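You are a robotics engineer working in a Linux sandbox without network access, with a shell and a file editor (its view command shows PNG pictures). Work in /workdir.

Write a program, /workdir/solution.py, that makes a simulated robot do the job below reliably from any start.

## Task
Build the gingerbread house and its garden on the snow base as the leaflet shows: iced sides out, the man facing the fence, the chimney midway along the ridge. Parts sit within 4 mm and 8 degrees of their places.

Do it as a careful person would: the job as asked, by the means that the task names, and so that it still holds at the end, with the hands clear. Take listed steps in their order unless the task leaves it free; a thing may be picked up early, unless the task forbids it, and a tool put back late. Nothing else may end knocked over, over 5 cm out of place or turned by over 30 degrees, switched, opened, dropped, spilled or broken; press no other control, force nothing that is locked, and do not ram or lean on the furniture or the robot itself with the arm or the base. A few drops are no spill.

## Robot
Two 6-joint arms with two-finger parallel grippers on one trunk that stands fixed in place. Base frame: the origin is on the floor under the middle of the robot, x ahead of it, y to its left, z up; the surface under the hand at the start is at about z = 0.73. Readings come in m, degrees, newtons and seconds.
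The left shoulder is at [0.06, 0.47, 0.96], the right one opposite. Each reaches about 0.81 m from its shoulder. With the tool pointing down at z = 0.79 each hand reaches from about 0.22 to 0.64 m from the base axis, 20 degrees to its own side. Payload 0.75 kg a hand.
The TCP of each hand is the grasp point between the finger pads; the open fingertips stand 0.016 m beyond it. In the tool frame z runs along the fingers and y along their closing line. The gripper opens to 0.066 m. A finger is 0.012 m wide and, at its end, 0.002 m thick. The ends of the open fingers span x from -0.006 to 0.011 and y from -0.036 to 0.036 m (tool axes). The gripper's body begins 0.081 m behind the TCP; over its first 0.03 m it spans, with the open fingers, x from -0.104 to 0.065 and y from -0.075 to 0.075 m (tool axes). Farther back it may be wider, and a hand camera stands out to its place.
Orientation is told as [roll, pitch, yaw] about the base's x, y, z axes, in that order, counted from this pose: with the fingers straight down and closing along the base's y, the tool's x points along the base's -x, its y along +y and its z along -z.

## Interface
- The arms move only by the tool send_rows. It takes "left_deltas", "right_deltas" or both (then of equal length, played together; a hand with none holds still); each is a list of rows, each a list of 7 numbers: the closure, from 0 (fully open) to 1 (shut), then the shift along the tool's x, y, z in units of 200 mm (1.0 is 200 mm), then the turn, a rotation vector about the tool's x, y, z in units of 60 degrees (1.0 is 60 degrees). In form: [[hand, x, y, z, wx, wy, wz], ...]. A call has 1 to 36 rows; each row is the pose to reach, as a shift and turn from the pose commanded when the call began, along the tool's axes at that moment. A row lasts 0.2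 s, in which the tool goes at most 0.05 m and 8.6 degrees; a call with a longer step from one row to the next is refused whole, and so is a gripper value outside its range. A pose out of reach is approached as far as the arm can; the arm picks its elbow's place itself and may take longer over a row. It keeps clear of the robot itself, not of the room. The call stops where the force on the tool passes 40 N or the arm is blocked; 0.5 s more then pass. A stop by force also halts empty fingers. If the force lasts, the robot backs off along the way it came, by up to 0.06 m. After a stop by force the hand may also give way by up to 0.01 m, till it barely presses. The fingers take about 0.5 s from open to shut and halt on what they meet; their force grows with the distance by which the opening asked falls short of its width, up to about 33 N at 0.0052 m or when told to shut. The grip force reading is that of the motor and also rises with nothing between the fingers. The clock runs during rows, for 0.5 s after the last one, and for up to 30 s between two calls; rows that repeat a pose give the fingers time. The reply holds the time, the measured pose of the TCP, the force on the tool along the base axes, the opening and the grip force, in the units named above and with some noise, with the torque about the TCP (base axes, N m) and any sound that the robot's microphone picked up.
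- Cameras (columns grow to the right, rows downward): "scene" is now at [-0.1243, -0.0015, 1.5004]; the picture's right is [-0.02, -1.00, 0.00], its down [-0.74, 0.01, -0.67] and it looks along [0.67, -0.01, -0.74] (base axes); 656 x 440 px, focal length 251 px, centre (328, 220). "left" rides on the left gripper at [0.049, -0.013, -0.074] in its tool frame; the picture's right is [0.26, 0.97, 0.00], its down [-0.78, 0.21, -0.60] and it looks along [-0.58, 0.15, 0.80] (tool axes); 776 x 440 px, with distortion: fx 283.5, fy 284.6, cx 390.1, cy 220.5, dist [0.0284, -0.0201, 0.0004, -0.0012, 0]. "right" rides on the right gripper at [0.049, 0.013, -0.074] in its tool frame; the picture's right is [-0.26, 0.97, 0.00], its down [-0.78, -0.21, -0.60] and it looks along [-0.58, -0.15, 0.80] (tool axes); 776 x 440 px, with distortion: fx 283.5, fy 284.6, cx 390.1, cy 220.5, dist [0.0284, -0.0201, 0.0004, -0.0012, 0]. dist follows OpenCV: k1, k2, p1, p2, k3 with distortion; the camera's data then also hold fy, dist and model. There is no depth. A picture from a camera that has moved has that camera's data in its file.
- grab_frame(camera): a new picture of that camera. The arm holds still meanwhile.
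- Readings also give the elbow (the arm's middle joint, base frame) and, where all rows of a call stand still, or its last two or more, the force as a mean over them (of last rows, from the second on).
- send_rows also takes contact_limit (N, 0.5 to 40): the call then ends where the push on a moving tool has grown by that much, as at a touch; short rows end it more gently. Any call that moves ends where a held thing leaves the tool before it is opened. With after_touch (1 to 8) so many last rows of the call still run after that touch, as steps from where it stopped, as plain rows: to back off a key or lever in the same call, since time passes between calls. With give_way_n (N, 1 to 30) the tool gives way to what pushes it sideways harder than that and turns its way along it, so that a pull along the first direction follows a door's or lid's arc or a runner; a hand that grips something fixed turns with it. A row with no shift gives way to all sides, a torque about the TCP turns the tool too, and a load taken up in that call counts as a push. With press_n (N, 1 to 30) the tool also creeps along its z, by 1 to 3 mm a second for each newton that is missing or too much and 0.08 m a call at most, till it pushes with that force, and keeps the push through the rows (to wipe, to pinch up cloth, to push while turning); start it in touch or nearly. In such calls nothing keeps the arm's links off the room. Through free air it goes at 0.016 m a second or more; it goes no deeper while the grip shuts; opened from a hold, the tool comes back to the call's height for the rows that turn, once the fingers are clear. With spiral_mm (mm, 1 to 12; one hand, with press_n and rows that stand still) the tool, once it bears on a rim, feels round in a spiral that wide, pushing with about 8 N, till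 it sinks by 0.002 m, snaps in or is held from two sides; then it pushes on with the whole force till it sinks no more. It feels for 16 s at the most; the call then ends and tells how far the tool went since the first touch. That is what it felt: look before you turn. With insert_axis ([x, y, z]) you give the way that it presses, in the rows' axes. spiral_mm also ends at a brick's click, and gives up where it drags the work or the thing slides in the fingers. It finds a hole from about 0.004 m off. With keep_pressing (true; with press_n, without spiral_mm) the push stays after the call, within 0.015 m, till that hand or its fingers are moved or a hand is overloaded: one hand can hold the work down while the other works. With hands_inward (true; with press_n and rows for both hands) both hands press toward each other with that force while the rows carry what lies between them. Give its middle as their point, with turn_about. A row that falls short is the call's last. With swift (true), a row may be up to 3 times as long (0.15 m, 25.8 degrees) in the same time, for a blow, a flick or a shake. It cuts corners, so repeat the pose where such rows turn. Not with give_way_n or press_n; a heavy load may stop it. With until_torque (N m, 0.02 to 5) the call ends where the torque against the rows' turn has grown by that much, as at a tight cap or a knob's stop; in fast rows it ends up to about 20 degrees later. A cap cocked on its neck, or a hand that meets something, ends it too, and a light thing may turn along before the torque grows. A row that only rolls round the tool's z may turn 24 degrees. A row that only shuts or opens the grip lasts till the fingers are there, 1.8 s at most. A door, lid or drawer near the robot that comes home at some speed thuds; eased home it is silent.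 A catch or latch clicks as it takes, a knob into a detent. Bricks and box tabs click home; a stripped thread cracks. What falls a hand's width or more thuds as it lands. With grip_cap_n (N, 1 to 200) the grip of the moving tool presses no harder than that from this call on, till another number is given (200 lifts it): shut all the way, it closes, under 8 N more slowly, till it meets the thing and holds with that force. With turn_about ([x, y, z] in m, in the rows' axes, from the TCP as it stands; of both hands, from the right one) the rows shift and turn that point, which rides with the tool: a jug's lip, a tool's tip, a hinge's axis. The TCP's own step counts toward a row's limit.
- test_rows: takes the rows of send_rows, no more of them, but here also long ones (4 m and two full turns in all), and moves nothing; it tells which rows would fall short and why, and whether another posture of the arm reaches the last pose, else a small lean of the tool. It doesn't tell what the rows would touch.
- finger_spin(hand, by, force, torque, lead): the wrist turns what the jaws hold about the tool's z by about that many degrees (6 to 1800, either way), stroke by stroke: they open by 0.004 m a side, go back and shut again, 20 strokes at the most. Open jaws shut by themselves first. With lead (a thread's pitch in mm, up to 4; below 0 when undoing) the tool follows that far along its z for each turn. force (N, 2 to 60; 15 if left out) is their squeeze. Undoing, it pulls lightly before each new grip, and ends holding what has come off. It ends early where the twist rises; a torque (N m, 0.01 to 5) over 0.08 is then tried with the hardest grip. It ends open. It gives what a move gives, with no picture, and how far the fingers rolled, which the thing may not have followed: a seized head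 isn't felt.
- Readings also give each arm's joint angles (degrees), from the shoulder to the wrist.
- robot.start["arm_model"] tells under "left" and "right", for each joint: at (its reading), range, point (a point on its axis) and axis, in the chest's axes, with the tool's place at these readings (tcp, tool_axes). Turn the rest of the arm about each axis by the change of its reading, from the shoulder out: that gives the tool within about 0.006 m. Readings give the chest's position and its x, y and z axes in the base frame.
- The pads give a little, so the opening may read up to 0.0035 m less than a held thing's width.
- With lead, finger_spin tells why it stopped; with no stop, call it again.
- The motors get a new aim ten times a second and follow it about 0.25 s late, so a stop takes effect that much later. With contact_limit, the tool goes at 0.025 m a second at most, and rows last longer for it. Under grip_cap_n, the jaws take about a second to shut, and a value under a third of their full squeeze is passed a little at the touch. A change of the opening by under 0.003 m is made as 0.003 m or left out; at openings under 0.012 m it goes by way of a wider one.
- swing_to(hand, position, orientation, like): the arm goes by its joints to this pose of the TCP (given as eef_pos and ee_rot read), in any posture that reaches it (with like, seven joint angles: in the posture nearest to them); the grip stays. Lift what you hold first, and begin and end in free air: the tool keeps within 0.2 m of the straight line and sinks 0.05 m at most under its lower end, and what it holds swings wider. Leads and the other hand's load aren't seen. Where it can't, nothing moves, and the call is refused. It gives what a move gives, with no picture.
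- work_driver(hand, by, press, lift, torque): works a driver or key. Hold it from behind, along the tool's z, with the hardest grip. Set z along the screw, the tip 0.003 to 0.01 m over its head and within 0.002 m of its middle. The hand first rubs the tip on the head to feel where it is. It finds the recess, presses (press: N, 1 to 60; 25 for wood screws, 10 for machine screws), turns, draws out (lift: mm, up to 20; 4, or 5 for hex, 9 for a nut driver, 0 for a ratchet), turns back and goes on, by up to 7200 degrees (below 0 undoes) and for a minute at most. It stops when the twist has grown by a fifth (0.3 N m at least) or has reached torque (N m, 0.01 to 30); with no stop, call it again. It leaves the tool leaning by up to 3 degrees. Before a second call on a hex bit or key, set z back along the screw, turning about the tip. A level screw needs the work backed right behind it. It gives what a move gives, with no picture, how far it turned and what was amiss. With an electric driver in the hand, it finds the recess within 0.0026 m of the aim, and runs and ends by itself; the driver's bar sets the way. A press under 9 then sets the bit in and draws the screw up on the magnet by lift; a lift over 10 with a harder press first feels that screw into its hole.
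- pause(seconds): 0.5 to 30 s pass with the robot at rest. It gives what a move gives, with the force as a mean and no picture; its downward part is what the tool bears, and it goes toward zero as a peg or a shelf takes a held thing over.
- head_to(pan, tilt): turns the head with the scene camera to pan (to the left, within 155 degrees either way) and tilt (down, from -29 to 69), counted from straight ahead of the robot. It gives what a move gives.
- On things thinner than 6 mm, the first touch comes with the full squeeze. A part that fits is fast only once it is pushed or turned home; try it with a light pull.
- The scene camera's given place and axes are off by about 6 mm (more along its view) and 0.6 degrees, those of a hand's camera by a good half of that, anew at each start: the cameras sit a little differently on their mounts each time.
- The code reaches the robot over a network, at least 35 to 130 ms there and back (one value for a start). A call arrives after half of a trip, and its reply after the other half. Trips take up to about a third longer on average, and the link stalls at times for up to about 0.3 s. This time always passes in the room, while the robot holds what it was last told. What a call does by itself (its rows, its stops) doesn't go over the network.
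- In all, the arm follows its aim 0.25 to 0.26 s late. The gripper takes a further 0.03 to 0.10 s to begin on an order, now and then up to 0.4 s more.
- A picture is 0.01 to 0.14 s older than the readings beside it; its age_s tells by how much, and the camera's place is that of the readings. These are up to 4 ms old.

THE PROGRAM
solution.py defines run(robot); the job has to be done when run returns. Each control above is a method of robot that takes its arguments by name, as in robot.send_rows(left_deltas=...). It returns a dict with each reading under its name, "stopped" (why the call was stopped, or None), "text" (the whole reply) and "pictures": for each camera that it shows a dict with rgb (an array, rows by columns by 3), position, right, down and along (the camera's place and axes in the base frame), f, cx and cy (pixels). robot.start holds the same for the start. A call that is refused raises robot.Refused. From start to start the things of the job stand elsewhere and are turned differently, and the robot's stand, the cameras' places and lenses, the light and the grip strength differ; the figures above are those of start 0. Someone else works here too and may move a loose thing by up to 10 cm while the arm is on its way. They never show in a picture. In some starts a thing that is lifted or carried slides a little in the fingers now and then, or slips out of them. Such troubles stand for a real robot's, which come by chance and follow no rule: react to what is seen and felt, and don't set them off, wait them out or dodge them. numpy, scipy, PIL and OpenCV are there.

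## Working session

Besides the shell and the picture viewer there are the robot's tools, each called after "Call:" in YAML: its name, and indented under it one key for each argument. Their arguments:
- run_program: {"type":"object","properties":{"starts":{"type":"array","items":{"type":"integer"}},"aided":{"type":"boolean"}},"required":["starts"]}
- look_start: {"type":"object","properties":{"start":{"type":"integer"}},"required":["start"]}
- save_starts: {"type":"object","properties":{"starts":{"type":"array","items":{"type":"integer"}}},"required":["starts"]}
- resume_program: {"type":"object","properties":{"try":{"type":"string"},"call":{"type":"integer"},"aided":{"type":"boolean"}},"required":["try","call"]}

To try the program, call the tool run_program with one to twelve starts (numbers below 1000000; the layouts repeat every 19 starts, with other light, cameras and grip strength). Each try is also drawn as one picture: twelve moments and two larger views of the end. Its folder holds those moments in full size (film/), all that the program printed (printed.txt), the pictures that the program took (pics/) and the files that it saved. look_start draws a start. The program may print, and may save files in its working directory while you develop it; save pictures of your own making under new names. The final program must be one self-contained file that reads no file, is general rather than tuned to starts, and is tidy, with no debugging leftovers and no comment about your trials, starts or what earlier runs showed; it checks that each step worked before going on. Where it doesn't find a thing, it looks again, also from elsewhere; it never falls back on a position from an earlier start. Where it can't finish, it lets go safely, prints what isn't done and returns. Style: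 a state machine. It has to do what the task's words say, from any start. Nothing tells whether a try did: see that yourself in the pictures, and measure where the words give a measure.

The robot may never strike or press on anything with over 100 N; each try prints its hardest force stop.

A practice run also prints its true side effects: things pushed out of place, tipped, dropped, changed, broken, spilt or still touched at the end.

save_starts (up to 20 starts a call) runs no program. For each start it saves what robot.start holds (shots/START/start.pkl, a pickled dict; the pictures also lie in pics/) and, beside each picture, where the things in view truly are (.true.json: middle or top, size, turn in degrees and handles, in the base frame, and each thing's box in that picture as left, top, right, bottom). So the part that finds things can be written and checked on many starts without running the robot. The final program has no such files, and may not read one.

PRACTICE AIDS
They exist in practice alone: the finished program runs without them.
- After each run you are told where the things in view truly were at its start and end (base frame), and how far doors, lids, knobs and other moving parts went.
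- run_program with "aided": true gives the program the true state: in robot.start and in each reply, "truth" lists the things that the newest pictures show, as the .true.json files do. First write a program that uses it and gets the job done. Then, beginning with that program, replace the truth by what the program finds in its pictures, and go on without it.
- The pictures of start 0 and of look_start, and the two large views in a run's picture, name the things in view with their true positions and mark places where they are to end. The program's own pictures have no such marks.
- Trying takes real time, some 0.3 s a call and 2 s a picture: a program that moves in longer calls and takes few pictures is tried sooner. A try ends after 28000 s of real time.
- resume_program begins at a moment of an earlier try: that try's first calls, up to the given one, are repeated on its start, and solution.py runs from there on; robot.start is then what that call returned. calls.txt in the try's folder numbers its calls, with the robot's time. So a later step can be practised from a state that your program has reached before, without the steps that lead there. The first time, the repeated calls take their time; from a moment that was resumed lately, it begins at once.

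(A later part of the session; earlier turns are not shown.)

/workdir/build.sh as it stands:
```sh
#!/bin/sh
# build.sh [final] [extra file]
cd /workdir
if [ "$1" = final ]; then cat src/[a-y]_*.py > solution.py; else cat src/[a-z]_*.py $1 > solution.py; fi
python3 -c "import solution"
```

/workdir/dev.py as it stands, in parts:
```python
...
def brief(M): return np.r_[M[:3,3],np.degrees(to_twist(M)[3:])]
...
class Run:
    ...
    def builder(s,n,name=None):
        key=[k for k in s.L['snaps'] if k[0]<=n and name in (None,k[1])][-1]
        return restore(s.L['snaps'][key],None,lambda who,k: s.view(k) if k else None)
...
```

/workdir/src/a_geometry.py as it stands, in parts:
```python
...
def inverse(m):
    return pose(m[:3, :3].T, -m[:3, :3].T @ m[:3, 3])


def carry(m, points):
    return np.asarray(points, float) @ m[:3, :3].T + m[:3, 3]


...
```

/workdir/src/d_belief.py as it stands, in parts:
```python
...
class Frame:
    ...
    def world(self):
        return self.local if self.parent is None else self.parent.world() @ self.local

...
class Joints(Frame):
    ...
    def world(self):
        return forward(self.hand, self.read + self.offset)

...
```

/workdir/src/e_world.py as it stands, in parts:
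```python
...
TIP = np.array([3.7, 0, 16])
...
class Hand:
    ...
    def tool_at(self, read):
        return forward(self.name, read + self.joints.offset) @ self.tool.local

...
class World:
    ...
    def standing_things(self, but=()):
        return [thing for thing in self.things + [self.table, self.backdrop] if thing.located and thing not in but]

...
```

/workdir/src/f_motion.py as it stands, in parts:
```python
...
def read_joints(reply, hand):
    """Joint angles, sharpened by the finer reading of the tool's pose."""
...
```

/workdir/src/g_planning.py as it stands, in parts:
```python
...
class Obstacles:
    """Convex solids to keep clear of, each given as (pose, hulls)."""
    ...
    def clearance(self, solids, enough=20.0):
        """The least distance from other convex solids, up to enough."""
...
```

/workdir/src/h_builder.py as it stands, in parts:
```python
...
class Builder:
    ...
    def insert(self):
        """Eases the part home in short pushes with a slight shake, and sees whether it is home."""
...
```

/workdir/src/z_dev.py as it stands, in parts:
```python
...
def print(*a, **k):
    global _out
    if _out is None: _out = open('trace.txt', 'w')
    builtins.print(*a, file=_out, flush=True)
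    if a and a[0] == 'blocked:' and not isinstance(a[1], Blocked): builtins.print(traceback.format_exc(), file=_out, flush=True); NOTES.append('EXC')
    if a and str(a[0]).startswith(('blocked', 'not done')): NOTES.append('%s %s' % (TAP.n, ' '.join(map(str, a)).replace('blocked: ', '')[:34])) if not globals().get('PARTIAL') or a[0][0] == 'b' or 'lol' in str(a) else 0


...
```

```bash
cd /workdir && cat show.py tr.py res.py; grep -n "^ *\(69[5-9]\|70[0-9]\|71[0-2]\)\b" runs/047_start111/calls.txt | cut -c1-220; ls runs/047_start111 | head
```

```text
import sys,pickle,cv2,numpy as np,glob
# show.py run n1,n2,... [scale] [cols] [crop x0,y0,x1,y1 | auto] [raw]
run=sys.argv[1]; L=pickle.load(open(f'runs/{run}/log.pkl','rb'))
ids=[int(t) for t in sys.argv[2].split(',')]; k=float(sys.argv[3]) if len(sys.argv)>3 else 1; nc=int(sys.argv[4]) if len(sys.argv)>4 else 2
crop=[int(t) for t in sys.argv[5].split(',')] if len(sys.argv)>5 and sys.argv[5]!='-' else None
ims=[]; files=dict(zip([i+1 for i,c in enumerate(L['calls']) if c[0]=='grab_frame'][::-1],sorted([f for f in glob.glob(f'runs/{run}/pics/*.png') if '/000_' not in f],key=lambda f:int(f.split('/')[-1].split('_')[0]))[::-1]))
for n in ids:
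    f=files[n]; im=cv2.imread(f); scene='scene' in f
    im=(255*(im/255.)**0.8).astype(np.uint8)
    im=cv2.resize(im,None,fx=k,fy=k,interpolation=cv2.INTER_CUBIC if k>=1 else cv2.INTER_AREA)
    if 'raw' not in sys.argv:
      for o in L['obs']:
        if o['n']==n:
            fit=o['fit'] if o['fit'] is not None and len(o['fit'])==len(o['px']) else np.zeros(len(o['px']),bool)
            for p,g in zip(o['px'],fit): cv2.circle(im,tuple(int(v) for v in np.rint(((p+.5)*k-.5)*8)),int(4+2*k),((0,255,0) if o['ok'] else (255,255,0)) if g else (255,0,255),-1,cv2.LINE_AA,3)
    if not scene: im=np.ascontiguousarray(im[::-1,::-1])
    im=cv2.copyMakeBorder(im,0,0,0,int(776*k+.5)-im.shape[1],cv2.BORDER_CONSTANT)
    if crop: im=np.ascontiguousarray(im[int(crop[1]*k):int(crop[3]*k),int(crop[0]*k):int(crop[2]*k)])
    cv2.putText(im,str(n),(5,18),0,0.55,(0,255,255),1); ims.append(im)
while len(ims)%nc: ims.append(ims[0]*0)
cv2.imwrite('tmp/m.png',np.vstack([np.hstack(ims[r:r+nc]) for r in range(0,len(ims),nc)]))
import sys,re
# tr.py run first last [nobase]
run,a,b=sys.argv[1],int(sys.argv[2]),int(sys.argv[3]); n=0
for l in open(f'runs/{run}/trace.txt'):
    m=re.search(r'call (\d+)|#(\d+)',l)
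    if m: n=int(m.group(1) or m.group(2))
    if a<=n<=b and not ('nobase' in sys.argv and re.search(r'#\d+\w (base|plate rack|garden rack) ok',l)):
        print(re.sub(r' t=.*','',re.sub(r' +',' ',l.rstrip())).replace('[ ','[').replace('-0. ','0 ').replace('. ',' ')[:170])
"""res.py RUN call [state] [max_calls] [extra.py]: builds solution.py to resume at that snapshot"""
import sys,pickle,base64,os
run,n=sys.argv[1],int(sys.argv[2]); state=sys.argv[3] if len(sys.argv)>3 else 'choose'
L=pickle.load(open(f'/workdir/runs/{run}/log.pkl','rb')); key=[k for k in L['snaps'] if k[0]<=n and k[1]==state][-1]
s='RESUME=(%r,%r)\nMAX_CALLS=%s\n'%(base64.b64encode(L['snaps'][key]),state,sys.argv[4] if len(sys.argv)>4 else 1600)
if len(sys.argv)>5: s+=open(sys.argv[5]).read()
open('/workdir/tmp/x.py','w').write(s); os.system('/workdir/build.sh tmp/x.py'); print(key,len(s))
695:695 1189.6 s send_rows
696:696 1190.8 s send_rows
697:697 1190.8 s grab_frame
698:698 1197.0 s send_rows
699:699 1197.0 s grab_frame
700:700 1201.0 s send_rows
701:701 1201.1 s grab_frame
702:702 1209.8 s send_rows
703:703 1209.9 s grab_frame
704:704 1211.0 s send_rows
705:705 1211.1 s grab_frame
706:706 1212.2 s send_rows
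707:707 1213.0 s send_rows
708:708 1215.1 s send_rows
709:709 1217.3 s send_rows
710:710 1224.3 s send_rows
711:711 1224.3 s grab_frame
712:712 1231.9 s send_rows
calls.txt
film
film.png
log.pkl
pics
printed.txt
solution.py
trace.txt
```

```bash
cd /workdir && sed -n 284,348p src/g_planning.py; python3 tr.py 047_start111 680 712 | cut -c1-170
```

```text
        found += [Grasp(shift(y=26) @ turn(X, bearing) @ pinch((0, -3), 0, facing), 32.0, 0.5)
                  for bearing, facing in product(range(0, 360, 15), (90, 270))]
    return found


def ball_grasps(part):
    """Grasps of a lollipop's ball from above, however it lies. Its stick would break in a grip."""
    into, found = pose(part.world()[:3, :3].T), []
    for yaw, tilt, sway, depth in product(range(0, 360, 10), range(-50, 51, 10), range(-30, 31, 10), (4.5, 2.5)):
        tool = into @ turn(Z, yaw) @ turn(X, 180 + sway) @ turn(Y, tilt) @ shift(z=depth) @ shift(*-TIP)
        if abs(tool[2, 1]) < 0.72 and tool[2, 2] < 0.75:
            cost = 4 * tool[2, 1] ** 2 + (tilt / 45) ** 2 + (sway / 15) ** 2 + 4.5 - depth
            found.append(Grasp(tool, 22.0, cost, play=2.5 * depth + 2))
    return found


def crowding(room):
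    return np.inf if room < -1 else (max(0, 9 - room) / 4) ** 2 + 4 * max(0, 1.5 - room)


def cheapest(options, more):
    """The option with the least sum of its first entry and a further cost, which is dear to reckon."""
    best = (np.inf, None)
    for option in sorted(options, key=lambda option: option[0]):
        if option[0] >= best[0]:
            break
        best = min(best, (option[0] + more(*option[1:]), option[1:]), key=lambda entry: entry[0])
    return best


def taking(hand, part, grasp):
    """The tool's pose for taking a part, and its lean: a plate in a slot follows a little of that."""
    tool = part.world() @ grasp.tool
    return leaned(hand, tool, carry(tool, TIP), grasp.give, 38.0, part.world()[:3, 0]) if grasp.give else (tool, 0.0)


def reaching(hand, part, grasp):
    tool, lean = taking(hand, part, grasp)
    return grasp.cost + strain(hand.solve(tool)) + strain(hand.solve(shift(z=22) @ tool)) / 2 + (lean / 3) ** 2


def squeezing_in(hand, part, grasp, obstacles):
    tool = taking(hand, part, grasp)[0]
    return crowding(min(obstacles.clearance(hand.body(tool @ shift(z=-back), grasp.opening), 9) for back in (0, 20)))


def lifting(world, hand):
    """The way up for a part that lay flat: straight, or slanting away from what stands close to it."""
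    part, obstacles = hand.held, Obstacles(scenery(world, [hand.held]))

    def room(way):
        tools = [shift(*way * min(height, 32) + Z * max(height - 32, 0)) @ hand.tool.world()
                 for height in range(16, 120, 16)]
        return min(obstacles.clearance(hand.body(tool) + [(tool @ part.local, [part.hull])], 10) for tool in tools)

    return max([Z] + [Z + 0.7 * turn(Z, yaw)[:3, 0] for yaw in range(0, 360, 45)], key=room)


def placing(world, hand, spot, grasp, obstacles):
    """The cost of putting a part in its place by a grasp, and the best of the place's variants."""
    options = []
    for local in spot.variants():
        tools = [world.base.world() @ spot.short(local, back) @ grasp.tool for back in (2, spot.depth + 18)]
        options.append((sum(strain(hand.solve(tool)) for tool in tools) * 0.75, local, tools[0]))
    cost, best = cheapest(options, lambda _, tool: crowding(obstacles.clearance(hand.body(tool, grasp.width + 8), 9)))
 garden rack ok | #681r e37 q0.75 s171 z2.7 d0.8/0.4
 fence ok | #681r e16 q0.72 s28 z1.7 d0.6/0.3
GRIP [right fence] call 681
 fence ok | #686r e23 q0.93 s26 z2.1 d0.9/2.7
 held [0 -0.5 0.5 2.7 0.6 -0.4] 5.9
STEER [right fence] call 686
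BRING [right fence] call 686
FAKE drop right fence bring 0.72 [410.8 -129.6 796.1]
NOTE_DROP [right fence] call 690
CHOOSE [right fence] call 691
BEGIN_SEARCH [right fence] call 691
 mat ok | #694s e31 q0.90 s39 z2.0 d16.5/0.4
 base ok | #694s e16 q0.67 s34 z1.9 d1.8/0.2
SCAN [right fence] call 694
 base ok | #697r e47 q0.84 s178 z1.0 d1.2/0.1
 garden rack ok | #697r e63 q0.96 s185 z2.0 d1.7/0.3
 mat ok | #697r e35 q1.00 s40 z2.9 d1.6/0.2
EXAMINE [right fence] call 697
 base ok | #699r e55 q0.92 s190 z1.4 d1.8/0.4
 plate rack NO | #699r e0 q0.00 s2 z0.0 d0.0/0.0
 garden rack ok | #699r e54 q0.90 s123 z2.0 d1.3/0.2
 mat ok | #699r e13 q1.00 s16 z2.5 d0.9/0.3
 base ok | #701r e42 q0.87 s114 z0.9 d1.1/0.1
 plate rack ok | #701r e6 q0.97 s4 z0.5 d0.7/0.1
 garden rack ok | #701r e42 q0.76 s181 z1.8 d0.7/0.2
 mat ok | #701r e30 q0.98 s30 z2.6 d0.9/0.3
 berths [-15, -9, -46]
 identify fence near [395.1 -144.6 751.7] e125 [393.7 -148.7 746 ] [0.3 0.5 10 ] true [390 -147 741.] -39.0 90
CHOOSE [right fence] call 701
 grasp right [16.7 11 13.5 0 180 0 ] 1.4 [393.7 -148.7 746 ]
APPROACH [right fence] call 701
 mat ok | #703r e26 q1.00 s20 z0.3 d0.2/0.0
 fence ok | #703r e45 q0.85 s135 z1.4 d0.6/5.4
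 mat ok | #705r e23 q1.00 s17 z0.3 d0.2/0.0
 fence ok | #705r e49 q0.83 s158 z1.1 d0.2/0.9
GRIP [right fence] call 705
 STOP 707 stopped in row 1 (right hand): the force on the tool passed its limit at 112 N (the readings are from after the stop); the commanded pose is now the measured on
 TEXT 707 heard: thud
blocked: stopped in row 1 (right hand): the force on the tool passed its limit at 112 N (the readings are from after the stop); the commanded pose is now the measured one
BACK_OFF [right fence] call 707
CHOOSE [right fence] call 709
CHOOSE [right fence] call 709
CHOOSE [right fence] call 709
CHOOSE [right fence] call 709
CHOOSE [right fence] call 709
CHOOSE [right fence] call 709
REVIEW [None] call 709
 base ok | #711l e39 q0.91 s116 z2.3 d12.3/3.8
 garden rack ok | #711l e42 q0.98 s52 z2.2 d1.8/0.5
 block ok | #711l e5 q0.87 s4 z0.9 d0.7/0.0
 mat ok | #711l e26 q0.98 s37 z5.0 d2.2/0.2
 wall ok | #711l e2 q0.88 s2 z0.4 d0.2/0.0
 roof ok | #711l e19 q0.70 s114 z3.6 d10.2/13.0
 roof NO | #711l e-7 q0.03 s9 z0.2 d0.1/0.0
 chimney NO | #711l e-13 q0.10 s22 z1.5 d0.9/0.3
 forked tree NO | #711l e-11 q0.00 s13 z0.0 d0.0/0.0
 forked tree ok | #711l e0 q0.39 s4 z0.2 d0.0/0.1
 pointed tree NO | #711l e-7 q0.00 s8 z0.0 d0.0/0.0
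 pointed tree ok | #711l e3 q0.53 s11 z1.3 d0.6/0.3
 man NO | #711l e-4 q0.00 s4 z0.0 d0.0/0.0
 fence NO | #711l e-5 q0.14 s9 z0.1 d0.0/0.0
```

```bash
cd /workdir && python3 show.py 047_start111 701,703,705,711 1 2 - && cat src/z_dev.py | head -120
```

```text
# ================================================================ development recorder
import pickle, time, traceback, sys, builtins, io, zlib, base64
np.set_printoptions(precision=1, suppress=True, linewidth=200)
LOG = dict(calls=[], obs=[], states=[], snaps={})
TRUTH = {}
NOTES = []
_T0 = time.time()
_out = None


def print(*a, **k):
    global _out
    if _out is None: _out = open('trace.txt', 'w')
    builtins.print(*a, file=_out, flush=True)
    if a and a[0] == 'blocked:' and not isinstance(a[1], Blocked): builtins.print(traceback.format_exc(), file=_out, flush=True); NOTES.append('EXC')
    if a and str(a[0]).startswith(('blocked', 'not done')): NOTES.append('%s %s' % (TAP.n, ' '.join(map(str, a)).replace('blocked: ', '')[:34])) if not globals().get('PARTIAL') or a[0][0] == 'b' or 'lol' in str(a) else 0


class Tap:
    def __init__(s, robot):
        s.robot, s.start, s.Refused, s.n, s.t = robot, robot.start, robot.Refused, 0, 0
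        LOG['start'] = s.strip(robot.start)

    def strip(s, r):
        r = dict(r)
        if r.get('pictures'): r['pictures'] = {c: {k: v for k, v in p.items() if k != 'rgb'} for c, p in r['pictures'].items()}
        return r

    def __getattr__(s, name):
        if name.startswith('__'): raise AttributeError(name)
        def f(**kw):
            r = getattr(s.robot, name)(**kw); s.n += 1; s.t = r.get('t', s.t)
            LOG['calls'].append((name, kw, s.strip(r)))
            if name == 'grab_frame': LAST[kw['camera']] = s.n
            if r.get('truth'): TRUTH['now'] = r['truth']; TRUTH['n'] = s.n
            if r.get('stopped'): print('   STOP', s.n, r['stopped'])
            for l in r.get('text', '').split('\n'):
                if 'heard' in l: print('   TEXT', s.n, l); NOTES.append('%d %s' % (s.n, l[7:22]))
            return r
        return f


LAST = {}
def _brief(M): return np.r_[M[:3, 3], np.degrees(to_twist(M)[3:])]
def _who(sight): return getattr(sight, 'name', 'scene')


def _true_error(spot, truth):
    """True offset of the part nearest to a spot, in the base's frame: x y z, yaw, tilt."""
    b = [t for t in truth if t['name'] == 'snow base']
    if not b: return None
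    B = shift(*np.array(b[0]['centre']) * 1000 + (0, 0, 8)) @ turn(Z, b[0]['yaw'])
    key = {'wall': 'side wall', 'man': 'gingerbread man'}.get(spot.kind, spot.kind)
    pts = np.vstack([p.cloud(5.0) for p in SHAPES[spot.kind]]); want = carry(spot.local, (pts.min(0) + pts.max(0)) / 2)
    c = [(np.linalg.norm(d), d, t) for t in truth if key in t['name'] for d in [carry(inverse(B), np.array(t['centre']) * 1000) - want]]
    if not c: return None
    n, d, t = min(c, key=lambda e: e[0])
    if spot.kind == 'lollipop' and n > 190: return None
    return np.r_[d, wrap(2 * (t['yaw'] - b[0]['yaw'] - heading(spot.local))) / 2 * (spot.kind != 'lollipop'), t['tilt']]


def _wrap_observe():
    old_match, old, old_hunt, old_id = World.match, World.observe, World.hunt, World.identify
    seen = {}
    def match(self, sight, thing, slack=0.0):
        m = old_match(self, sight, thing, slack); seen.setdefault(_who(sight), []).append(m); return m
    def observe(self, sights, thing, *a, **k):
        seen.clear()
        before = [inverse(s.camera.world()) @ thing.world() for s in sights]
        e = old(self, sights, thing, *a, **k); text = ''
        for s, b in zip(sights, before):
            now = inverse(s.camera.world()) @ thing.world(); ms = seen.get(_who(s))
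            if not ms: continue
            m = min(ms[::-1], key=lambda m: gap(m.place, now)[0] + gap(m.place, now)[1] - m.evidence / 10)
            if m.expected_support < 1: continue
            d = _brief(inverse(b @ shift(*thing.middle)) @ m.place @ shift(*thing.middle))
            text += ' | #%d%s e%.0f q%.2f s%.0f z%.1f d%.1f/%.1f' % (LAST.get(_who(s), 0), _who(s)[0], m.evidence, m.quality, m.expected_support, m.surprise, np.linalg.norm(d[:3]), np.linalg.norm(d[3:]))
            px = m.outline.project(m.place)[0] if len(m.outline.points) else np.zeros((0, 2))
            LOG['obs'].append(dict(n=LAST.get(_who(s), 0), name=thing.name, px=px.astype(np.float16), fit=getattr(m, 'fitting', None), place=m.place, before=b, ok=e > 0 and m.evidence > 0))
        if text: print('      %s %s%s' % (thing.name, 'ok' if e > 0 else 'NO', text))
        return e
    def identify(self, part, clues, near, berths):
        e = old_id(self, part, clues, near, berths); print('    berths', [round(self.fit(part, clues, b)) for b in berths]); print('    identify', part.name, 'near', near, 'e%.0f' % e, part.centre(), part.world()[:3, 2] * 10, _truth_of(part)); return e
    World.match, World.observe, World.identify = match, observe, identify


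def _truth_of(part):
    key = {'wall': 'side wall', 'man': 'gingerbread man'}.get(part.name, part.name)
    c = [(np.linalg.norm(np.array(t['centre']) * 1000 - part.centre()), k, t) for k, t in enumerate(TRUTH.get('now', [])) if key in t['name']]
    return 'true %s %s %s' % (np.array(min(c)[2]['centre']) * 1000, min(c)[2]['yaw'], min(c)[2]['tilt']) if c else ''


def _statics(world):
    out = {}
    for k, t in enumerate(world.things + [world.table, world.backdrop]): out['p%d' % k] = t.pieces; out['h%d' % k] = t.hull
    return out


def _snapshot(b):
    ids = {id(v): k for k, v in _statics(b.world).items()}
    for s in (*b.world.hands.values(), b.world.head):
        if s.view is not None: ids[id(s.view)] = 'v' + _who(s)
    class P(pickle.Pickler):
        def persistent_id(s, o): return 'c:' + o.__name__ if isinstance(o, type) and o.__module__ == World.__module__ and o.__name__ in globals() else 'none' if isinstance(o, Clues) else 'robot' if o is b.rig.robot else ids.get(id(o))
    f = io.BytesIO(); P(f).dump((b.__dict__, dict(LAST))); return zlib.compress(f.getvalue())


def restore(data, robot, view=lambda who, n: None):
    table = dict(_statics(World()), robot=robot, none=None)
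    class U(pickle.Unpickler):
        def persistent_load(s, k): return globals()[k[2:]] if k[:2] == 'c:' else table.get(k)
    b = Builder.__new__(Builder); b.__dict__, last = U(io.BytesIO(zlib.decompress(data))).load()
    for s in (*b.world.hands.values(), b.world.head): s.view = view(_who(s), last.get(_who(s)))
    return b


def _wrap_state(name):
    old = getattr(Builder, name)
    def state(self, *a):
        print('%s [%s] call %d t=%.0f real=%.0f cpu=%.0f' % (name.upper(), self.spot and self.spot.name, TAP.n, TAP.t, time.time() - _T0, time.process_time()))
```

View /workdir/tmp/m.png

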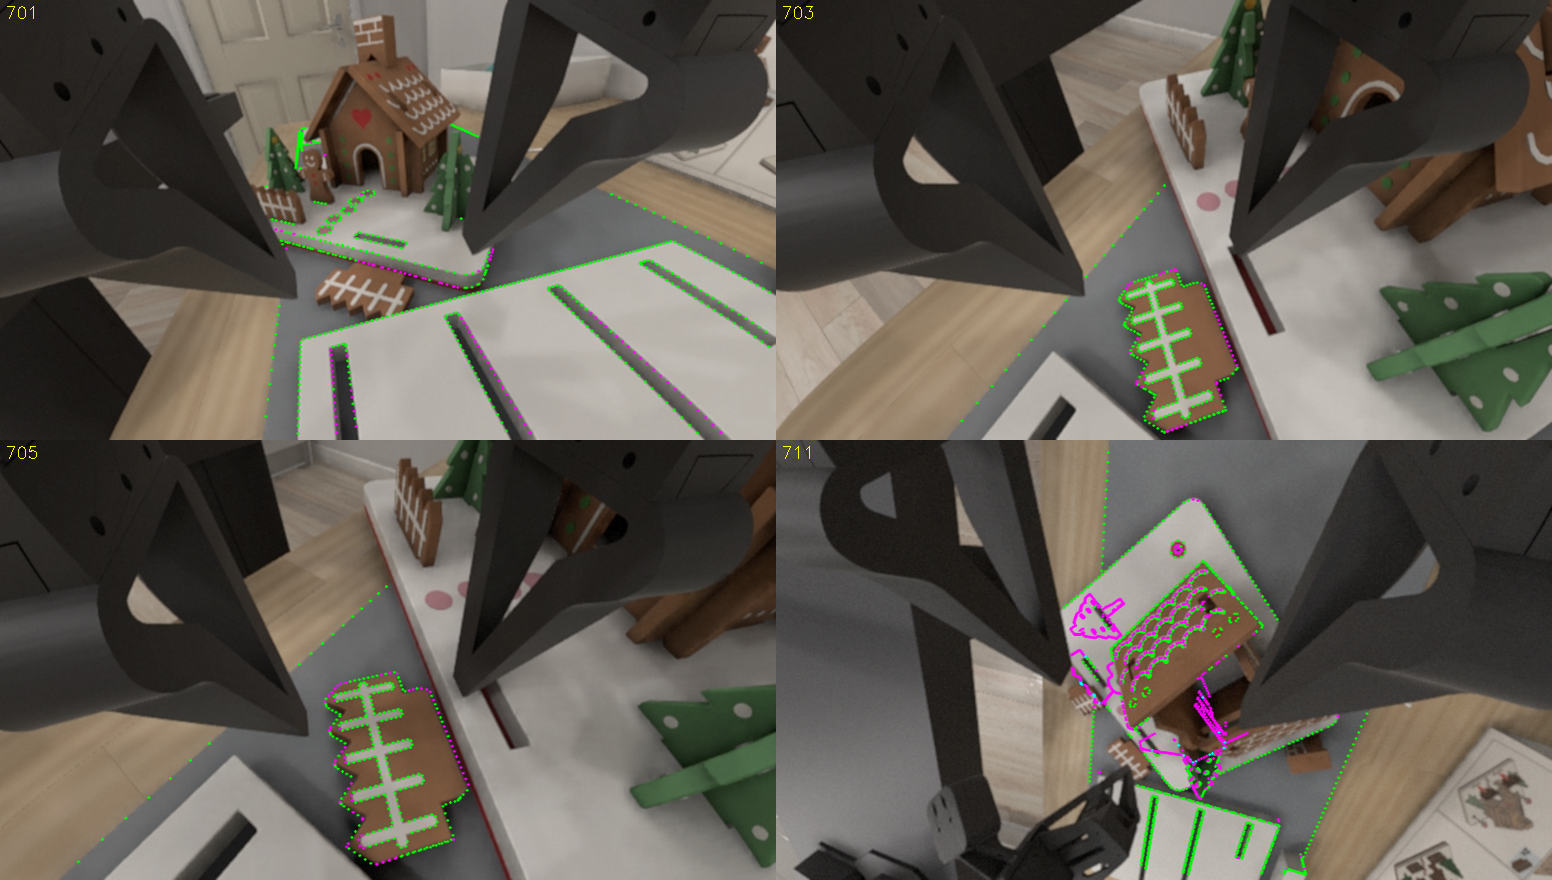

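```bash
cd /workdir && cat > tmp/a.py <<'E'
import pickle,numpy as np
np.set_printoptions(precision=1,suppress=True,linewidth=200)
L=pickle.load(open('runs/047_start111/log.pkl','rb'))
for n in range(702,710):
    name,kw,r=L['calls'][n-1]
    if name!='send_rows': continue
    d=kw.get('right_deltas')
    print(n,len(d) if d else None,np.array(d[-1])*[1,200,200,200,60,60,60] if d else '',np.array(r['right_eef_pos'])*1000,r['right_ee_rot'],r['right_contact_force'],r['right_opening'],r['right_joint angles'])
print(L['calls'][706][2]['text'][:1500])
E
python3 tmp/a.py; cat src/a_geometry.py | sed -n 95,157p; grep -n "FINGERS\b\|PALM\|^ARM\|PLATFORM" -A3 src/b_shapes.py | tail -50
```

```text
702 10 [  0.1 -66.3  12.2  58.3 -12.8  25.  -47.7] [ 377.7 -132.9  803.6] [4.2, 2.8, 140.3] [-2.7, -3.7, 0.1] 0.0582 [48.0, 36.4, 0.0, 86.7, -3.5, 61.1, -90.5]
704 2 [ 0.1  0.7  4.  39.4  5.2 -0.3 -1.3] [ 377.7 -135.5  769.8] [-1.3, 2.8, 142.1] [-0.2, 0.1, 0.8] 0.0582 [47.6, 36.9, 0.0, 93.6, -3.7, 48.1, -92.1]
706 2 [ 0.1  0.1 -3.2  6.3 -0.3 -0.2  0.1] [ 378.2 -135.6  767.9] [-1.0, 2.6, 142.4] [-8.4, -9.6, 16.1] 0.0567 [47.5, 37.4, 0.0, 93.1, -3.4, 48.4, -92.7]
707 2 [ 0.1 -0.4  1.2  5.1 -0.4 -0.   0.5] [ 381.1 -134.4  767.9] [-1.3, 2.4, 142.1] [3.2, 2.5, -0.9] 0.0552 [47.2, 37.6, 0.0, 92.7, -3.1, 48.3, -92.9]
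708 None  [ 380.8 -134.8  768. ] [-1.2, 2.4, 142.1] [2.6, 2.4, -2.6] 0.055 [47.2, 37.6, 0.0, 92.7, -3.1, 48.4, -92.9]
709 8 [  0.1   2.4  -3.5 -42.8   0.8   0.2   0.2] [ 379.3 -137.   805.3] [-0.8, 2.7, 142.0] [0.5, -1.0, -2.3] 0.0582 [47.4, 33.0, 0.0, 92.5, -3.4, 53.4, -92.7]
t: 1213.0
left_eef_pos: [0.2438, 0.5283, 1.0515]
left_ee_rot: [2.3, 1.3, 4.0]
left_contact_force: [0.9, 0.7, 0.6]
left_ft_torque: [-0.04, 0.0, 0.01]
left_opening: 0.0659
left_gripper_force: 0.0
left_joint angles: [-15.0, -31.2, 0.0, 120.6, -2.5, 91.5, -11.2]
left_elbow: [-0.0411, 0.4428, 1.2469]
right_eef_pos: [0.3811, -0.1344, 0.7679]
right_ee_rot: [-1.3, 2.4, 142.1]
right_contact_force: [3.2, 2.5, -0.9]
right_ft_torque: [0.13, -0.05, 0.02]
right_opening: 0.0552
right_gripper_force: 0.6
right_joint angles: [47.2, 37.6, 0.0, 92.7, -3.1, 48.3, -92.9]
right_elbow: [0.2159, -0.301, 1.1611]
right joints allow a turn about the tool's z of: [260.0, -80.0]
chest position: [-0.0001, -0.0001, 0.9601]
chest axes: [[1.0, 0.0, 0.0], [0.0, 1.0, 0.0], [0.0, 0.0, 1.0]]
head pan, tilt: [-0.1, 48.0]
heard: thud
stops so far: 1, the hardest at 112 N
stopped in row 1 (right hand): the force on the tool passed its limit at 112 N (the readings are from after the stop); the commanded pose is now the measured one
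    change = adjoint(shift(*place) if np.ndim(place) == 1 else place)
    return change @ doubt @ change.T


# ---------------------------------------------------------------- the arms' kinematics

SHOULDER = {"left": np.array([60.0, 470, 960]), "right": np.array([60.0, -470, 960])}
JOINT_SIGNS = {"left": np.array([-1, 1, 1, -1, 1, -1]), "right": np.ones(6)}
UPPER_ARM, FOREARM, WRIST_TO_TCP = np.array([59.55, 0, 300]), 300.0, 199.7
JOINT_LOW = np.radians([-120, -100, 22, -165, 14, -173])
JOINT_HIGH = np.radians([120, 68, 165, 165, 122, 173])
FINGERS_DOWN = np.diag([-1.0, 1, -1])
FULL_OPENING = 66.0


def chain(hand, q):
    """The tool's pose, and a point on and the direction of each joint's axis."""
    frames = [spin(Z * q[0])]
    for axis, angle in zip((Y, Y, Z, Y, Z), q[1:]):
        frames.append(frames[-1] @ spin(axis * angle))
    elbow = SHOULDER[hand] + frames[1] @ UPPER_ARM
    wrist = elbow + frames[2][:, 2] * FOREARM
    points = np.array([SHOULDER[hand]] * 2 + [elbow] + [wrist] * 3)
    axes = np.array([frame[:, k] for frame, k in zip(frames, (2, 1, 1, 2, 1, 2))])
    return pose(frames[5], wrist + frames[5][:, 2] * WRIST_TO_TCP), points, axes


def forward(hand, q):
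    return chain(hand, q)[0]


def joint_twists(hand, q):
    """The twist of the tool, in the room's axes, for a unit turn of each joint."""
    _, points, axes = chain(hand, q)
    return np.r_[np.cross(points, axes).T, axes.T]


def backward(hand, tool):
    """The joint angles for a pose of the tool, or None beyond the arm's length."""
    wrist = tool[:3, 3] - tool[:3, 2] * WRIST_TO_TCP - SHOULDER[hand]
    upper, kink = np.linalg.norm(UPPER_ARM), np.arctan2(UPPER_ARM[0], UPPER_ARM[2])
    cosine = (wrist @ wrist - upper ** 2 - FOREARM ** 2) / (2 * upper * FOREARM)
    if abs(cosine) > 1:
        return None
    bend, waist = np.arccos(cosine), np.arctan2(wrist[1], wrist[0])
    lift = (np.arctan2(np.hypot(*wrist[:2]), wrist[2]) - kink
            - np.arctan2(FOREARM * np.sin(bend), upper + FOREARM * cosine))
    rest = (spin(Z * waist) @ spin(Y * (lift + bend + kink))).T @ tool[:3, :3]
    return np.array([waist, lift, bend + kink, np.arctan2(rest[1, 2], rest[0, 2]),
                     np.arccos(np.clip(rest[2, 2], -1, 1)), np.arctan2(rest[2, 1], -rest[2, 0])])


def joint_margin(q):
    """Degrees left to the nearest end of a joint's working range."""
    return -np.inf if q is None else np.degrees(min((q - JOINT_LOW).min(), (JOINT_HIGH - q).min()))


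def camera_mount(hand):
    s = 1 if hand == "left" else -1
    axes = [[0.256 * s, -0.776, -0.5764], [0.9667, 0.2056 * s, 0.1527 * s], [0, -0.5963, 0.8028]]
    return pose(Rotation.from_matrix(axes).as_matrix(), (48.5, -12.8 * s, -73.9))


208:FINGERS = {side: finger(side) for side in (-1, 1)}
209:PALM = [block((-22, 20), (-76, 76), (-105, -76)), block((-38, 30), (-30, 30), (-140, -80)),
210-        block((20, 68), (-36, 36), (-105, -68)), block((-120, -38), (-25, 25), (-142, -88)),
211-        block((-36, 36), (-36, 36), (-235, -140))]
212:ARM = [block((-32, 32), (-32, 32), (-200, 20)), block((-28, 28), (-54, 54), (-330, -190))]
213:PLATFORM = [block((-100, 180), (-600, 600), (700, 836))]
214-
215-# A plate's x runs across it, its y up and its z out of the iced face.
216-
```

```bash
cd /workdir && cat dev.py; sed -n 195,208p src/b_shapes.py; cat > tmp/a.py <<'E'
import sys; sys.path.insert(0,'/workdir')
from dev import *
R=Run('047_start111')
print([k for k in R.L['snaps'] if 690<k[0]<712] if hasattr(R,'L') else dir(R))
E
python3 tmp/a.py; sed -n 120,189p src/z_dev.py; cat exp/x_drop.py
```

```text
import glob,pickle,time,os
_d=os.path.dirname(os.path.abspath(__file__))
for _f in sorted(glob.glob(_d+'/src/[a-z]_*.py')): exec(compile(open(_f).read(),_f,'exec'))
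np.set_printoptions(precision=2,suppress=True,linewidth=200)
def save(n,im): cv2.imwrite('/workdir/tmp/'+n,np.ascontiguousarray(im[:,:,::-1]))
def canvas(view,k=2): return cv2.resize(view.rgb.astype(np.uint8),None,fx=k,fy=k,interpolation=cv2.INTER_CUBIC)
def draw(im,m,k=2):
    px=m.outline.project(m.place)[0]; fit=getattr(m,'fitting',np.zeros(len(px),bool))
    if len(fit)!=len(px): fit=np.zeros(len(px),bool)
    for p,f in zip(px,fit): cv2.circle(im,tuple(int(v) for v in np.rint(((p+.5)*k-.5)*8)),8,(0,255,0) if f else (255,0,255),-1,cv2.LINE_AA,3)
def tile(ims,nc,flip=False):
    ims=[np.ascontiguousarray(i[::-1,::-1]) if flip else i for i in ims]
    while len(ims)%nc: ims.append(ims[0]*0)
    return np.vstack([np.hstack(ims[r:r+nc]) for r in range(0,len(ims),nc)])
def info(m): return 'q%.2f s%.0f/%.0f z%.1f'%(m.quality,m.support,m.expected_support,getattr(m,'surprise',-1))
def brief(M): return np.r_[M[:3,3],np.degrees(to_twist(M)[3:])]
def rectify(v,CO,ext,res,z=0):
    U,V=np.meshgrid(np.arange(ext[0],ext[1],res),np.arange(ext[3],ext[2],-res)); pc=carry(CO,np.stack([U,V,U*0+z],-1))
    uv=v.pixels(pc).astype(np.float32); uv[(pc[...,2]<10)|(np.abs(pc[...,:2]).max(-1)>1.7*pc[...,2])]=-10
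    return cv2.remap(v.rgb.astype(np.uint8),uv[...,0],uv[...,1],cv2.INTER_CUBIC)
def grid(im,ext,res,step=10):
    im=np.ascontiguousarray(im); o=im.copy()
    for u in np.arange(np.ceil(ext[0]/step)*step,ext[1],step):
        x=int(round((u-ext[0])/res)); cv2.line(o,(x,0),(x,9999),(0,255,255),1)
        for a in (im,o): cv2.putText(a,'%d'%u,(x+2,12),0,0.4,(255,255,0),1)
    for w in np.arange(np.ceil(ext[2]/step)*step,ext[3],step):
        y=int(round((ext[3]-w)/res)); cv2.line(o,(0,y),(9999,y),(0,255,255),1)
        for a in (im,o): cv2.putText(a,'%d'%w,(2,y-2),0,0.4,(255,255,0),1)
    return cv2.addWeighted(im,0.7,o,0.3,0)
import json
class Run:
    def __init__(s,name):
        s.name=name; s.L=pickle.load(open(f'/workdir/runs/{name}/log.pkl','rb')); s.calls=s.L['calls']; s.obs=s.L['obs']
        fs=sorted([f for f in glob.glob(f'/workdir/runs/{name}/pics/*.png') if '/000_' not in f],key=lambda f:int(f.split('/')[-1].split('_')[0]))
        s.files=dict(zip([i+1 for i,c in enumerate(s.calls) if c[0]=='grab_frame'][::-1],fs[::-1]))
    def camera(s,n): return s.calls[n-1][1]['camera']
    def picture(s,n): return dict(s.calls[n-1][2]['pictures'][s.camera(n)],rgb=cv2.imread(s.files[n])[:,:,::-1] if n in s.files else np.zeros((440,656 if s.camera(n)=="scene" else 776,3)))
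    def view(s,n): return View(s.picture(n))
    def state(s,n): return [x for x in s.L['states'] if x[2]<n][-1][:2]
    def snaps(s): return list(s.L['snaps'])
    def builder(s,n,name=None):
        key=[k for k in s.L['snaps'] if k[0]<=n and name in (None,k[1])][-1]
        return restore(s.L['snaps'][key],None,lambda who,k: s.view(k) if k else None)
print=builtins.print
np.set_printoptions(precision=2,suppress=True,linewidth=200)
    def __init__(self, side, opening):
        near = np.array([8.86, side * (opening / 2 + 0.2), 16])
        far = np.array([-1.51, side * (opening / 2 + 0.07), 16])
        outer, inner = np.array([0.187, side * 0.469, -1]), np.array([-0.334, side * 0.085, -1])
        super().__init__([near, far, near + 50 * outer, far + 50 * inner, near + (9, side * 4.3, -50)])
        runs = ((near, outer, range(3, 25)), (far, inner, range(2, 36)), (near, (far - near) / 10, range(2, 9)))
        self.points = np.array([start + k * way for start, way, steps in runs for k in steps])
        self.tangents = np.array([way for _, way, steps in runs for _ in steps])

    def edges(self, eye):
        return self.points, self.tangents


FINGERS = {side: finger(side) for side in (-1, 1)}
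[(691, 'choose'), (694, 'scan'), (697, 'examine'), (701, 'choose'), (707, 'back_off'), (709, 'choose')]
        print('%s [%s] call %d t=%.0f real=%.0f cpu=%.0f' % (name.upper(), self.spot and self.spot.name, TAP.n, TAP.t, time.time() - _T0, time.process_time()))
        LOG['states'].append((name, self.spot and self.spot.name, TAP.n))
        if name in ('choose', 'steer', 'back_off', 'examine', 'scan', 'inspect', 'post') and not globals().get('DRY'): LOG['snaps'].setdefault((TAP.n, name), _snapshot(self))
        if name in ('note_drop', 'hand_over', 'set_down', 'press') or name == 'survey' and TAP.n: NOTES.append('%d %s %s' % (TAP.n, name[:4], self.part and self.part.name[:5]))
        r = old(self, *a)
        if r and r.__name__ == 'approach': print('    grasp', self.hand.name, _brief(self.grasp.tool), round(self.grasp.cost, 1), 'final' * self.grasp.final, self.part.centre())
        if name in ('grip', 'post', 'align', 'insert') and self.hand.held: print('    held', _brief(inverse(self.hand.grasp.tool @ shift(*TIP)) @ inverse(self.part.local) @ shift(*TIP)), round(self.hand.opening, 1))
        if name == 'inspect' and self.part.parent is self.world.base:
            mine = carry(self.part.local, self.part.middle) - carry(self.spot.nearest(self.part.local), self.part.middle)
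            print('    RESULT', self.spot.name, self.spot.done, 'jams', self.jams, np.array(self.spot.error(self.part, self.world.base)), mine, 'true', _true_error(self.spot, TRUTH.get('now', [])))
            if (not self.spot.done or self.jams > 2) and not globals().get("PARTIAL"): NOTES.append('%d %s j%d%s' % (TAP.n, self.spot.name[:10], self.jams, '' if self.spot.done else ' BAD'))
        if name == 'review': print('    errors', [(s.name[:9], *np.round(s.error(s.part, self.world.base), 1).tolist()) for s in self.spots if s.part])
        if name in ('take_bearings', 'slide_base'): print('    base', _brief(self.world.base.world()), [(t['centre'], t['yaw']) for t in TRUTH.get('now', []) if 'base' in t['name']][:1])
        if TAP.n > globals().get('MAX_CALLS', 2200): return None
        return r
    state.__name__ = name
    setattr(Builder, name, state)


def _wrap_short():
    old = Builder.short_of_seat
    def short(self):
        r = old(self); seat = self.seat() @ shift(*self.spot.lead)
        print('      seat #%d' % TAP.n, _brief(inverse(seat) @ self.part.world() @ shift(*self.spot.lead)), LOG['calls'][-1][2].get(self.hand.name + '_contact_force', ''))
        return r
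    Builder.short_of_seat = short
    old_nudge = Rig.nudge
    def nudge(self, hand, point, goal, way, *more):
        n = TAP.n
        def miss():
            d = carry(hand.tool.world(), point) - goal; u = np.linalg.svd(np.array(way))[2][len(way):]; return u @ d
        a = miss(); old_nudge(self, hand, point, goal, way, *more); print('      nudge #%d' % TAP.n, TAP.n - n, a, miss())
    Rig.nudge = nudge
    old_release = Builder.release
    def release(self):
        if self.part.name == 'lollipop':
            hand, held = self.hand, self.part.local; B = inverse(self.world.base.world() @ self.spot.local); L = B @ hand.tool.world() @ held; old_grip = self.rig.grip
            def grip(h, opening, **k):
                del self.rig.grip; old_grip(h, opening, **k); M = B @ hand.tool.world() @ held
                print('      snug ball', L[:3, 3], 'tip', carry(L, (0, 0, -58))[:2], 'hop', (M - L)[:3, 3], 'x', (B @ hand.tool.world())[:2, 0], 'bias', self.spot.let_go[:2, 3])
            self.rig.grip = grip
        return old_release(self)
    Builder.release = release


def run(robot):
    global TAP
    TAP = Tap(robot); _wrap_observe(); _wrap_short()
    src = Builder.__dict__
    names = list(src)
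    for name in names[names.index('survey'):]:
        if callable(src[name]) and not name.startswith('_'): _wrap_state(name)
    if 'RESUME' in globals():
        b = restore(base64.b64decode(RESUME[0]), TAP); first = getattr(b, RESUME[1])
        for h in b.world.hands.values(): b.rig.look(h)
    else:
        b = Builder(TAP); first = b.survey
    try:
        b.run(globals().get('dev_setup', lambda b: None)(b) or first)
    except Exception:
        print(traceback.format_exc()); NOTES.append(traceback.format_exc()[-300:])
    finally:
        try:
            TAP.grab_frame(camera='scene')
            errs = {s.name: _true_error(s, TRUTH.get('now', [])) for s in b.spots}
            for k, e in errs.items(): print('FINAL', k, e)
            bad = [k[:10] for k, e in errs.items() if e is not None and np.linalg.norm(e[:3]) < 60 and (np.linalg.norm(e[:3]) > 4 or abs(e[3]) > 8 or abs(e[4] - 45 * ('roof' in k)) > 8)]
        except Exception: bad = ['?']
        pickle.dump(LOG, open('log.pkl', 'wb'))
        builtins.print('NOTES', '; '.join(NOTES)[-700:]); builtins.print('OFF', bad, 'calls', TAP.n, 't', TAP.t, 'real %.0f cpu %.0f' % (time.time() - _T0, time.process_time()))

MAX_CALLS = 1500
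PARTIAL = True
def dev_setup(b):
    rng = np.random.default_rng(int(sum(abs(v) for v in TAP.start['left_joint angles']) * 10) + globals().get('SEED', 0))
    for s in b.spots:
        if s.kind == 'lollipop': s.tries = s.most_tries
    plan = {s.name: (str(rng.choice(['grip', 'bring', 'align'], p=[.2, .65, .15])), rng.random())
            for s in b.spots if s.kind != 'lollipop' and rng.random() < 0.4}
    print('PLAN', plan)
    old_play = Rig.play
    def play(self, paths, free=True, shakes=None):
        hand = b.world.holder()
        if hand in paths and plan.get(b.wanted.name, (0,))[0] == LOG['states'][-1][0]:
            state, share = plan.pop(b.wanted.name); path = paths[hand]
            old_play(self, {hand: path if state == 'grip' else path[:max(1, round(share * len(path)))]}, free)
            part, hand.held = hand.held, None
            print('FAKE drop', b.wanted.name, state, round(share, 2), part.centre())
            self.grip(hand, hand.opening + 6); self.grip(hand, hand.opening)
            raise Dropped()
        return old_play(self, paths, free, shakes)
    Rig.play = play
```

```bash
cd /workdir && sed -n 172,194p src/b_shapes.py; cat > tmp/a.py <<'E'
import sys; sys.path.insert(0,'/workdir')
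from dev import *
R=Run('047_start111')
b=R.builder(707,'back_off'); w=b.world; h=w.hands['right']
print(brief(w.base.world()), brief(b.part.world()), h.grasp and h.grasp.opening)
for n in (704,706,707):
    r=R.calls[n-1][2]; q=read_joints(r,'right'); tool=h.tool_at(q); op=r['right_opening']*1000
    inb=inverse(w.base.world())@tool
    print(n,'tips in base',carry(inb,TIP+(0,op/2,0)),carry(inb,TIP-(0,op/2,0)))
    body=h.body(tool,op)
    for t in w.standing_things():
        o=Obstacles([(t.world(),[t.hull])])
        c=[o.clearance([s],15) for s in body]
        if min(c)<15: print('   ',t.name,np.array(c))
print(w.base.hull.corners.min(0),w.base.hull.corners.max(0))
for t in R.calls[704][2]['truth']: print(t['name'],t['centre'],t['yaw'],t['tilt'])
print()
for t in R.calls[710][2]['truth']: print(t['name'],t['centre'],t['yaw'],t['tilt'])
E
python3 tmp/a.py
```

```text
    def distance(self, points):
        return (points @ self.planes[:, :3].T + self.planes[:, 3]).max(1)


def section(z, xs, ys):
    return [(x, y, z) for x in xs for y in ys]


def block(xs, ys, zs):
    return Hull(section(zs[0], xs, ys) + section(zs[1], xs, ys))


def finger(side):
    cuts = [section(z, xs, side * np.array(ys)) for z, xs, ys in (
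        (16, (-1.5, 8.9), (0.1, 0.9)), (-25, (-15.5, 16.6), (3.5, 19.6)),
        (-42, (-27, 29), (4.9, 27)), (-58, (-27, 29), (6, 27)), (-80, (-20, 20), (8, 27)))]
    return [Hull(cuts[0] + cuts[1]), Hull(sum(cuts[1:], []))]


class FingerTip(Hull):
    """A finger's end with its three sharp edges, by which a hand's camera is calibrated."""

[433.85  -1.56 757.05   0.14  -0.23 -41.27] [ 400.45 -140.18  745.84   -1.24   -1.17  140.31] 22.0
704 tips in base [  54.42 -165.4     0.57] [  52.63 -107.26    2.47]
    base [15.    2.41 15.   15.  ]
    garden rack [15.   15.   13.52 15.  ]
    fence [15.   10.01  9.22 15.  ]
706 tips in base [  54.86 -164.32   -1.18] [  52.84 -107.68    0.35]
    mat [15.   15.   14.08 15.  ]
    base [15.   0.3 15.  15. ]
    garden rack [15.   15.   13.09 15.  ]
    fence [15.    7.97  7.47 15.  ]
707 tips in base [  56.14 -160.76   -1.27] [  54.44 -105.61    0.57]
    mat [15.   15.   13.98 15.  ]
    base [15.    0.54 15.   15.  ]
    fence [15.    9.66  7.29 15.  ]
[-138. -112.  -16.] [138. 112.   0.]
snow base [0.43, 0.001, 0.746] -41.0 0
gingerbread side wall [0.486, -0.002, 0.782] 49.0 0
gingerbread side wall [0.418, 0.057, 0.782] -131.0 0
gingerbread front gable [0.426, -0.003, 0.813] -41.0 0
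gingerbread back gable [0.478, 0.057, 0.813] 139.0 0
gingerbread roof panel [0.479, 0.003, 0.841] 49.0 45
gingerbread roof panel [0.424, 0.051, 0.841] -131.0 45
gingerbread chimney [0.452, 0.027, 0.89] -41.0 0
forked tree half [0.327, 0.038, 0.776] 139.0 0
pointed tree half [0.328, 0.038, 0.79] -132.0 0
forked tree half [0.48, -0.096, 0.776] 141.0 0
pointed tree half [0.48, -0.096, 0.79] 51.0 0
gingerbread fence [0.39, -0.147, 0.741] -39.0 90
gingerbread fence [0.325, -0.034, 0.765] -41.0 0
gingerbread man [0.368, -0.015, 0.777] -41.0 0
red lollipop [0.644, 0.03, 0.749] -117.0 90

snow base [0.441, 0.003, 0.746] -45.0 0
gingerbread side wall [0.498, -0.004, 0.782] 44.0 0
gingerbread side wall [0.434, 0.059, 0.782] -135.0 0
gingerbread front gable [0.438, 0.0, 0.814] -45.0 1
gingerbread back gable [0.495, 0.056, 0.814] 135.0 1
gingerbread roof panel [0.538, -0.028, 0.788] 44.0 46
gingerbread roof panel [0.433, 0.061, 0.841] -128.0 36
gingerbread chimney [0.596, -0.066, 0.754] -153.0 90
forked tree half [0.398, -0.026, 0.775] -45.0 108
pointed tree half [0.426, -0.055, 0.758] -135.0 90
forked tree half [0.485, -0.099, 0.776] 135.0 0
pointed tree half [0.484, -0.099, 0.79] 45.0 0
gingerbread fence [0.39, -0.147, 0.741] -39.0 90
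gingerbread fence [0.32, -0.069, 0.747] 44.0 90
gingerbread man [0.456, -0.061, 0.777] 151.0 121
red lollipop [0.65, -0.312, 0.759] 86.0 34
```

```bash
cd /workdir && cat > tmp/a.py <<'E'
import pickle,numpy as np,glob,collections
np.set_printoptions(precision=1,suppress=True,linewidth=200)
S=collections.defaultdict(list)
for f in sorted(glob.glob('runs/04[57]_start*/log.pkl')):
    L=pickle.load(open(f,'rb')); st=L['states']; k=0
    for n,(name,kw,r) in enumerate(L['calls'],1):
        while k+1<len(st) and st[k+1][2]<n: k+=1
        if name!='send_rows': continue
        for h in ('left','right'):
            if h+'_deltas' in kw: S[st[k][0]].append((np.linalg.norm(r[h+'_contact_force']),f[5:-8],n,st[k][1],r[h+'_contact_force']))
for s,v in S.items():
    a=np.array([x[0] for x in v]); print('%-14s n%5d'%(s,len(a)),np.percentile(a,[50,90,99,100]),'>12:',(a>12).sum(),'>16:',(a>16).sum(),'>20:',(a>20).sum())
for s in ('grip','approach','bring','post','align','hand_over','release','scan','examine','balance','insert'):
    for x in sorted(S[s],reverse=True)[:5]:
        if x[0]>11: print(s,'%.0f'%x[0],*x[1:])
E
python3 tmp/a.py
```

```text
survey         n   43 [2.9 3.5 4.  4.1] >12: 0 >16: 0 >20: 0
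take_bearings  n  210 [3.5 7.4 8.4 8.9] >12: 0 >16: 0 >20: 0
slide_base     n 1048 [ 3.7 13.5 20.9 26.8] >12: 143 >16: 58 >20: 14
approach       n 1081 [ 2.9  6.5  8.7 11.5] >12: 0 >16: 0 >20: 0
grip           n 2013 [ 3.   6.2  9.5 22. ] >12: 7 >16: 3 >20: 2
bring          n  595 [ 2.6  6.9 10.2 11.5] >12: 0 >16: 0 >20: 0
post           n  396 [3.4 5.6 7.3 8.3] >12: 0 >16: 0 >20: 0
align          n 2084 [ 2.8  7.4 10.3 11.8] >12: 0 >16: 0 >20: 0
insert         n  918 [ 3.6 10.4 18.  21.3] >12: 55 >16: 13 >20: 2
release        n  622 [ 2.8  7.6  9.8 10.3] >12: 0 >16: 0 >20: 0
begin_search   n  160 [2.7 3.5 4.1 4.5] >12: 0 >16: 0 >20: 0
scan           n  217 [4.2 6.6 8.2 9.8] >12: 0 >16: 0 >20: 0
examine        n  285 [ 4.4  7.2 10.4 14.1] >12: 2 >16: 0 >20: 0
balance        n  658 [ 2.6  6.   9.1 10.7] >12: 0 >16: 0 >20: 0
review         n   84 [4.3 6.  7.8 8.6] >12: 0 >16: 0 >20: 0
finish         n   38 [2.8 3.6 4.1 4.3] >12: 0 >16: 0 >20: 0
hand_over      n  111 [2.6 5.1 6.3 8.4] >12: 0 >16: 0 >20: 0
press          n   16 [ 2.5  7.3 10.5 11. ] >12: 0 >16: 0 >20: 0
back_off       n    8 [3.  5.  5.1 5.1] >12: 0 >16: 0 >20: 0
note_drop      n   53 [2.5 5.2 8.5 9. ] >12: 0 >16: 0 >20: 0
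set_down       n   28 [ 1.9  3.5 16.8 20.5] >12: 1 >16: 1 >20: 1
grip 22 047_start101 383 left forked tree half [-6.7, -2.3, 20.8]
grip 21 047_start111 706 right fence [-8.4, -9.6, 16.1]
grip 20 047_start101 384 left forked tree half [-4.5, -3.5, 19.0]
grip 14 047_start110 235 left roof panel [-2.2, 0.4, 14.3]
grip 13 047_start107 112 right wall [-4.8, 3.7, 11.4]
approach 12 045_start96 109 back gable [10.9, -3.7, -0.4]
approach 11 047_start101 175 front gable [11.4, 0.5, -0.8]
bring 12 047_start101 148 back gable [8.7, -7.5, -0.6]
align 12 047_start103 327 left roof panel [6.7, 9.4, -2.4]
align 11 045_start97 282 chimney [7.1, 8.8, 0.7]
align 11 047_start103 319 left roof panel [5.6, 9.5, -2.4]
align 11 047_start103 311 left roof panel [7.3, 8.2, -2.0]
align 11 045_start109 374 left forked tree half [5.1, 9.7, -1.8]
examine 14 047_start106 171 front gable [13.7, 3.4, 0.1]
examine 14 047_start106 179 front gable [13.1, -0.3, 3.7]
examine 11 047_start99 320 left wall [-2.2, 4.6, 10.1]
insert 21 047_start111 1500 left roof panel [-8.4, 10.2, 16.7]
insert 20 047_start111 1490 left roof panel [-7.0, 8.7, 16.6]
insert 19 047_start111 1384 left roof panel [-7.0, 9.6, 15.4]
insert 19 047_start111 1462 left roof panel [-7.8, 9.5, 14.7]
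insert 19 047_start111 1406 left roof panel [-6.8, 7.6, 16.1]
```

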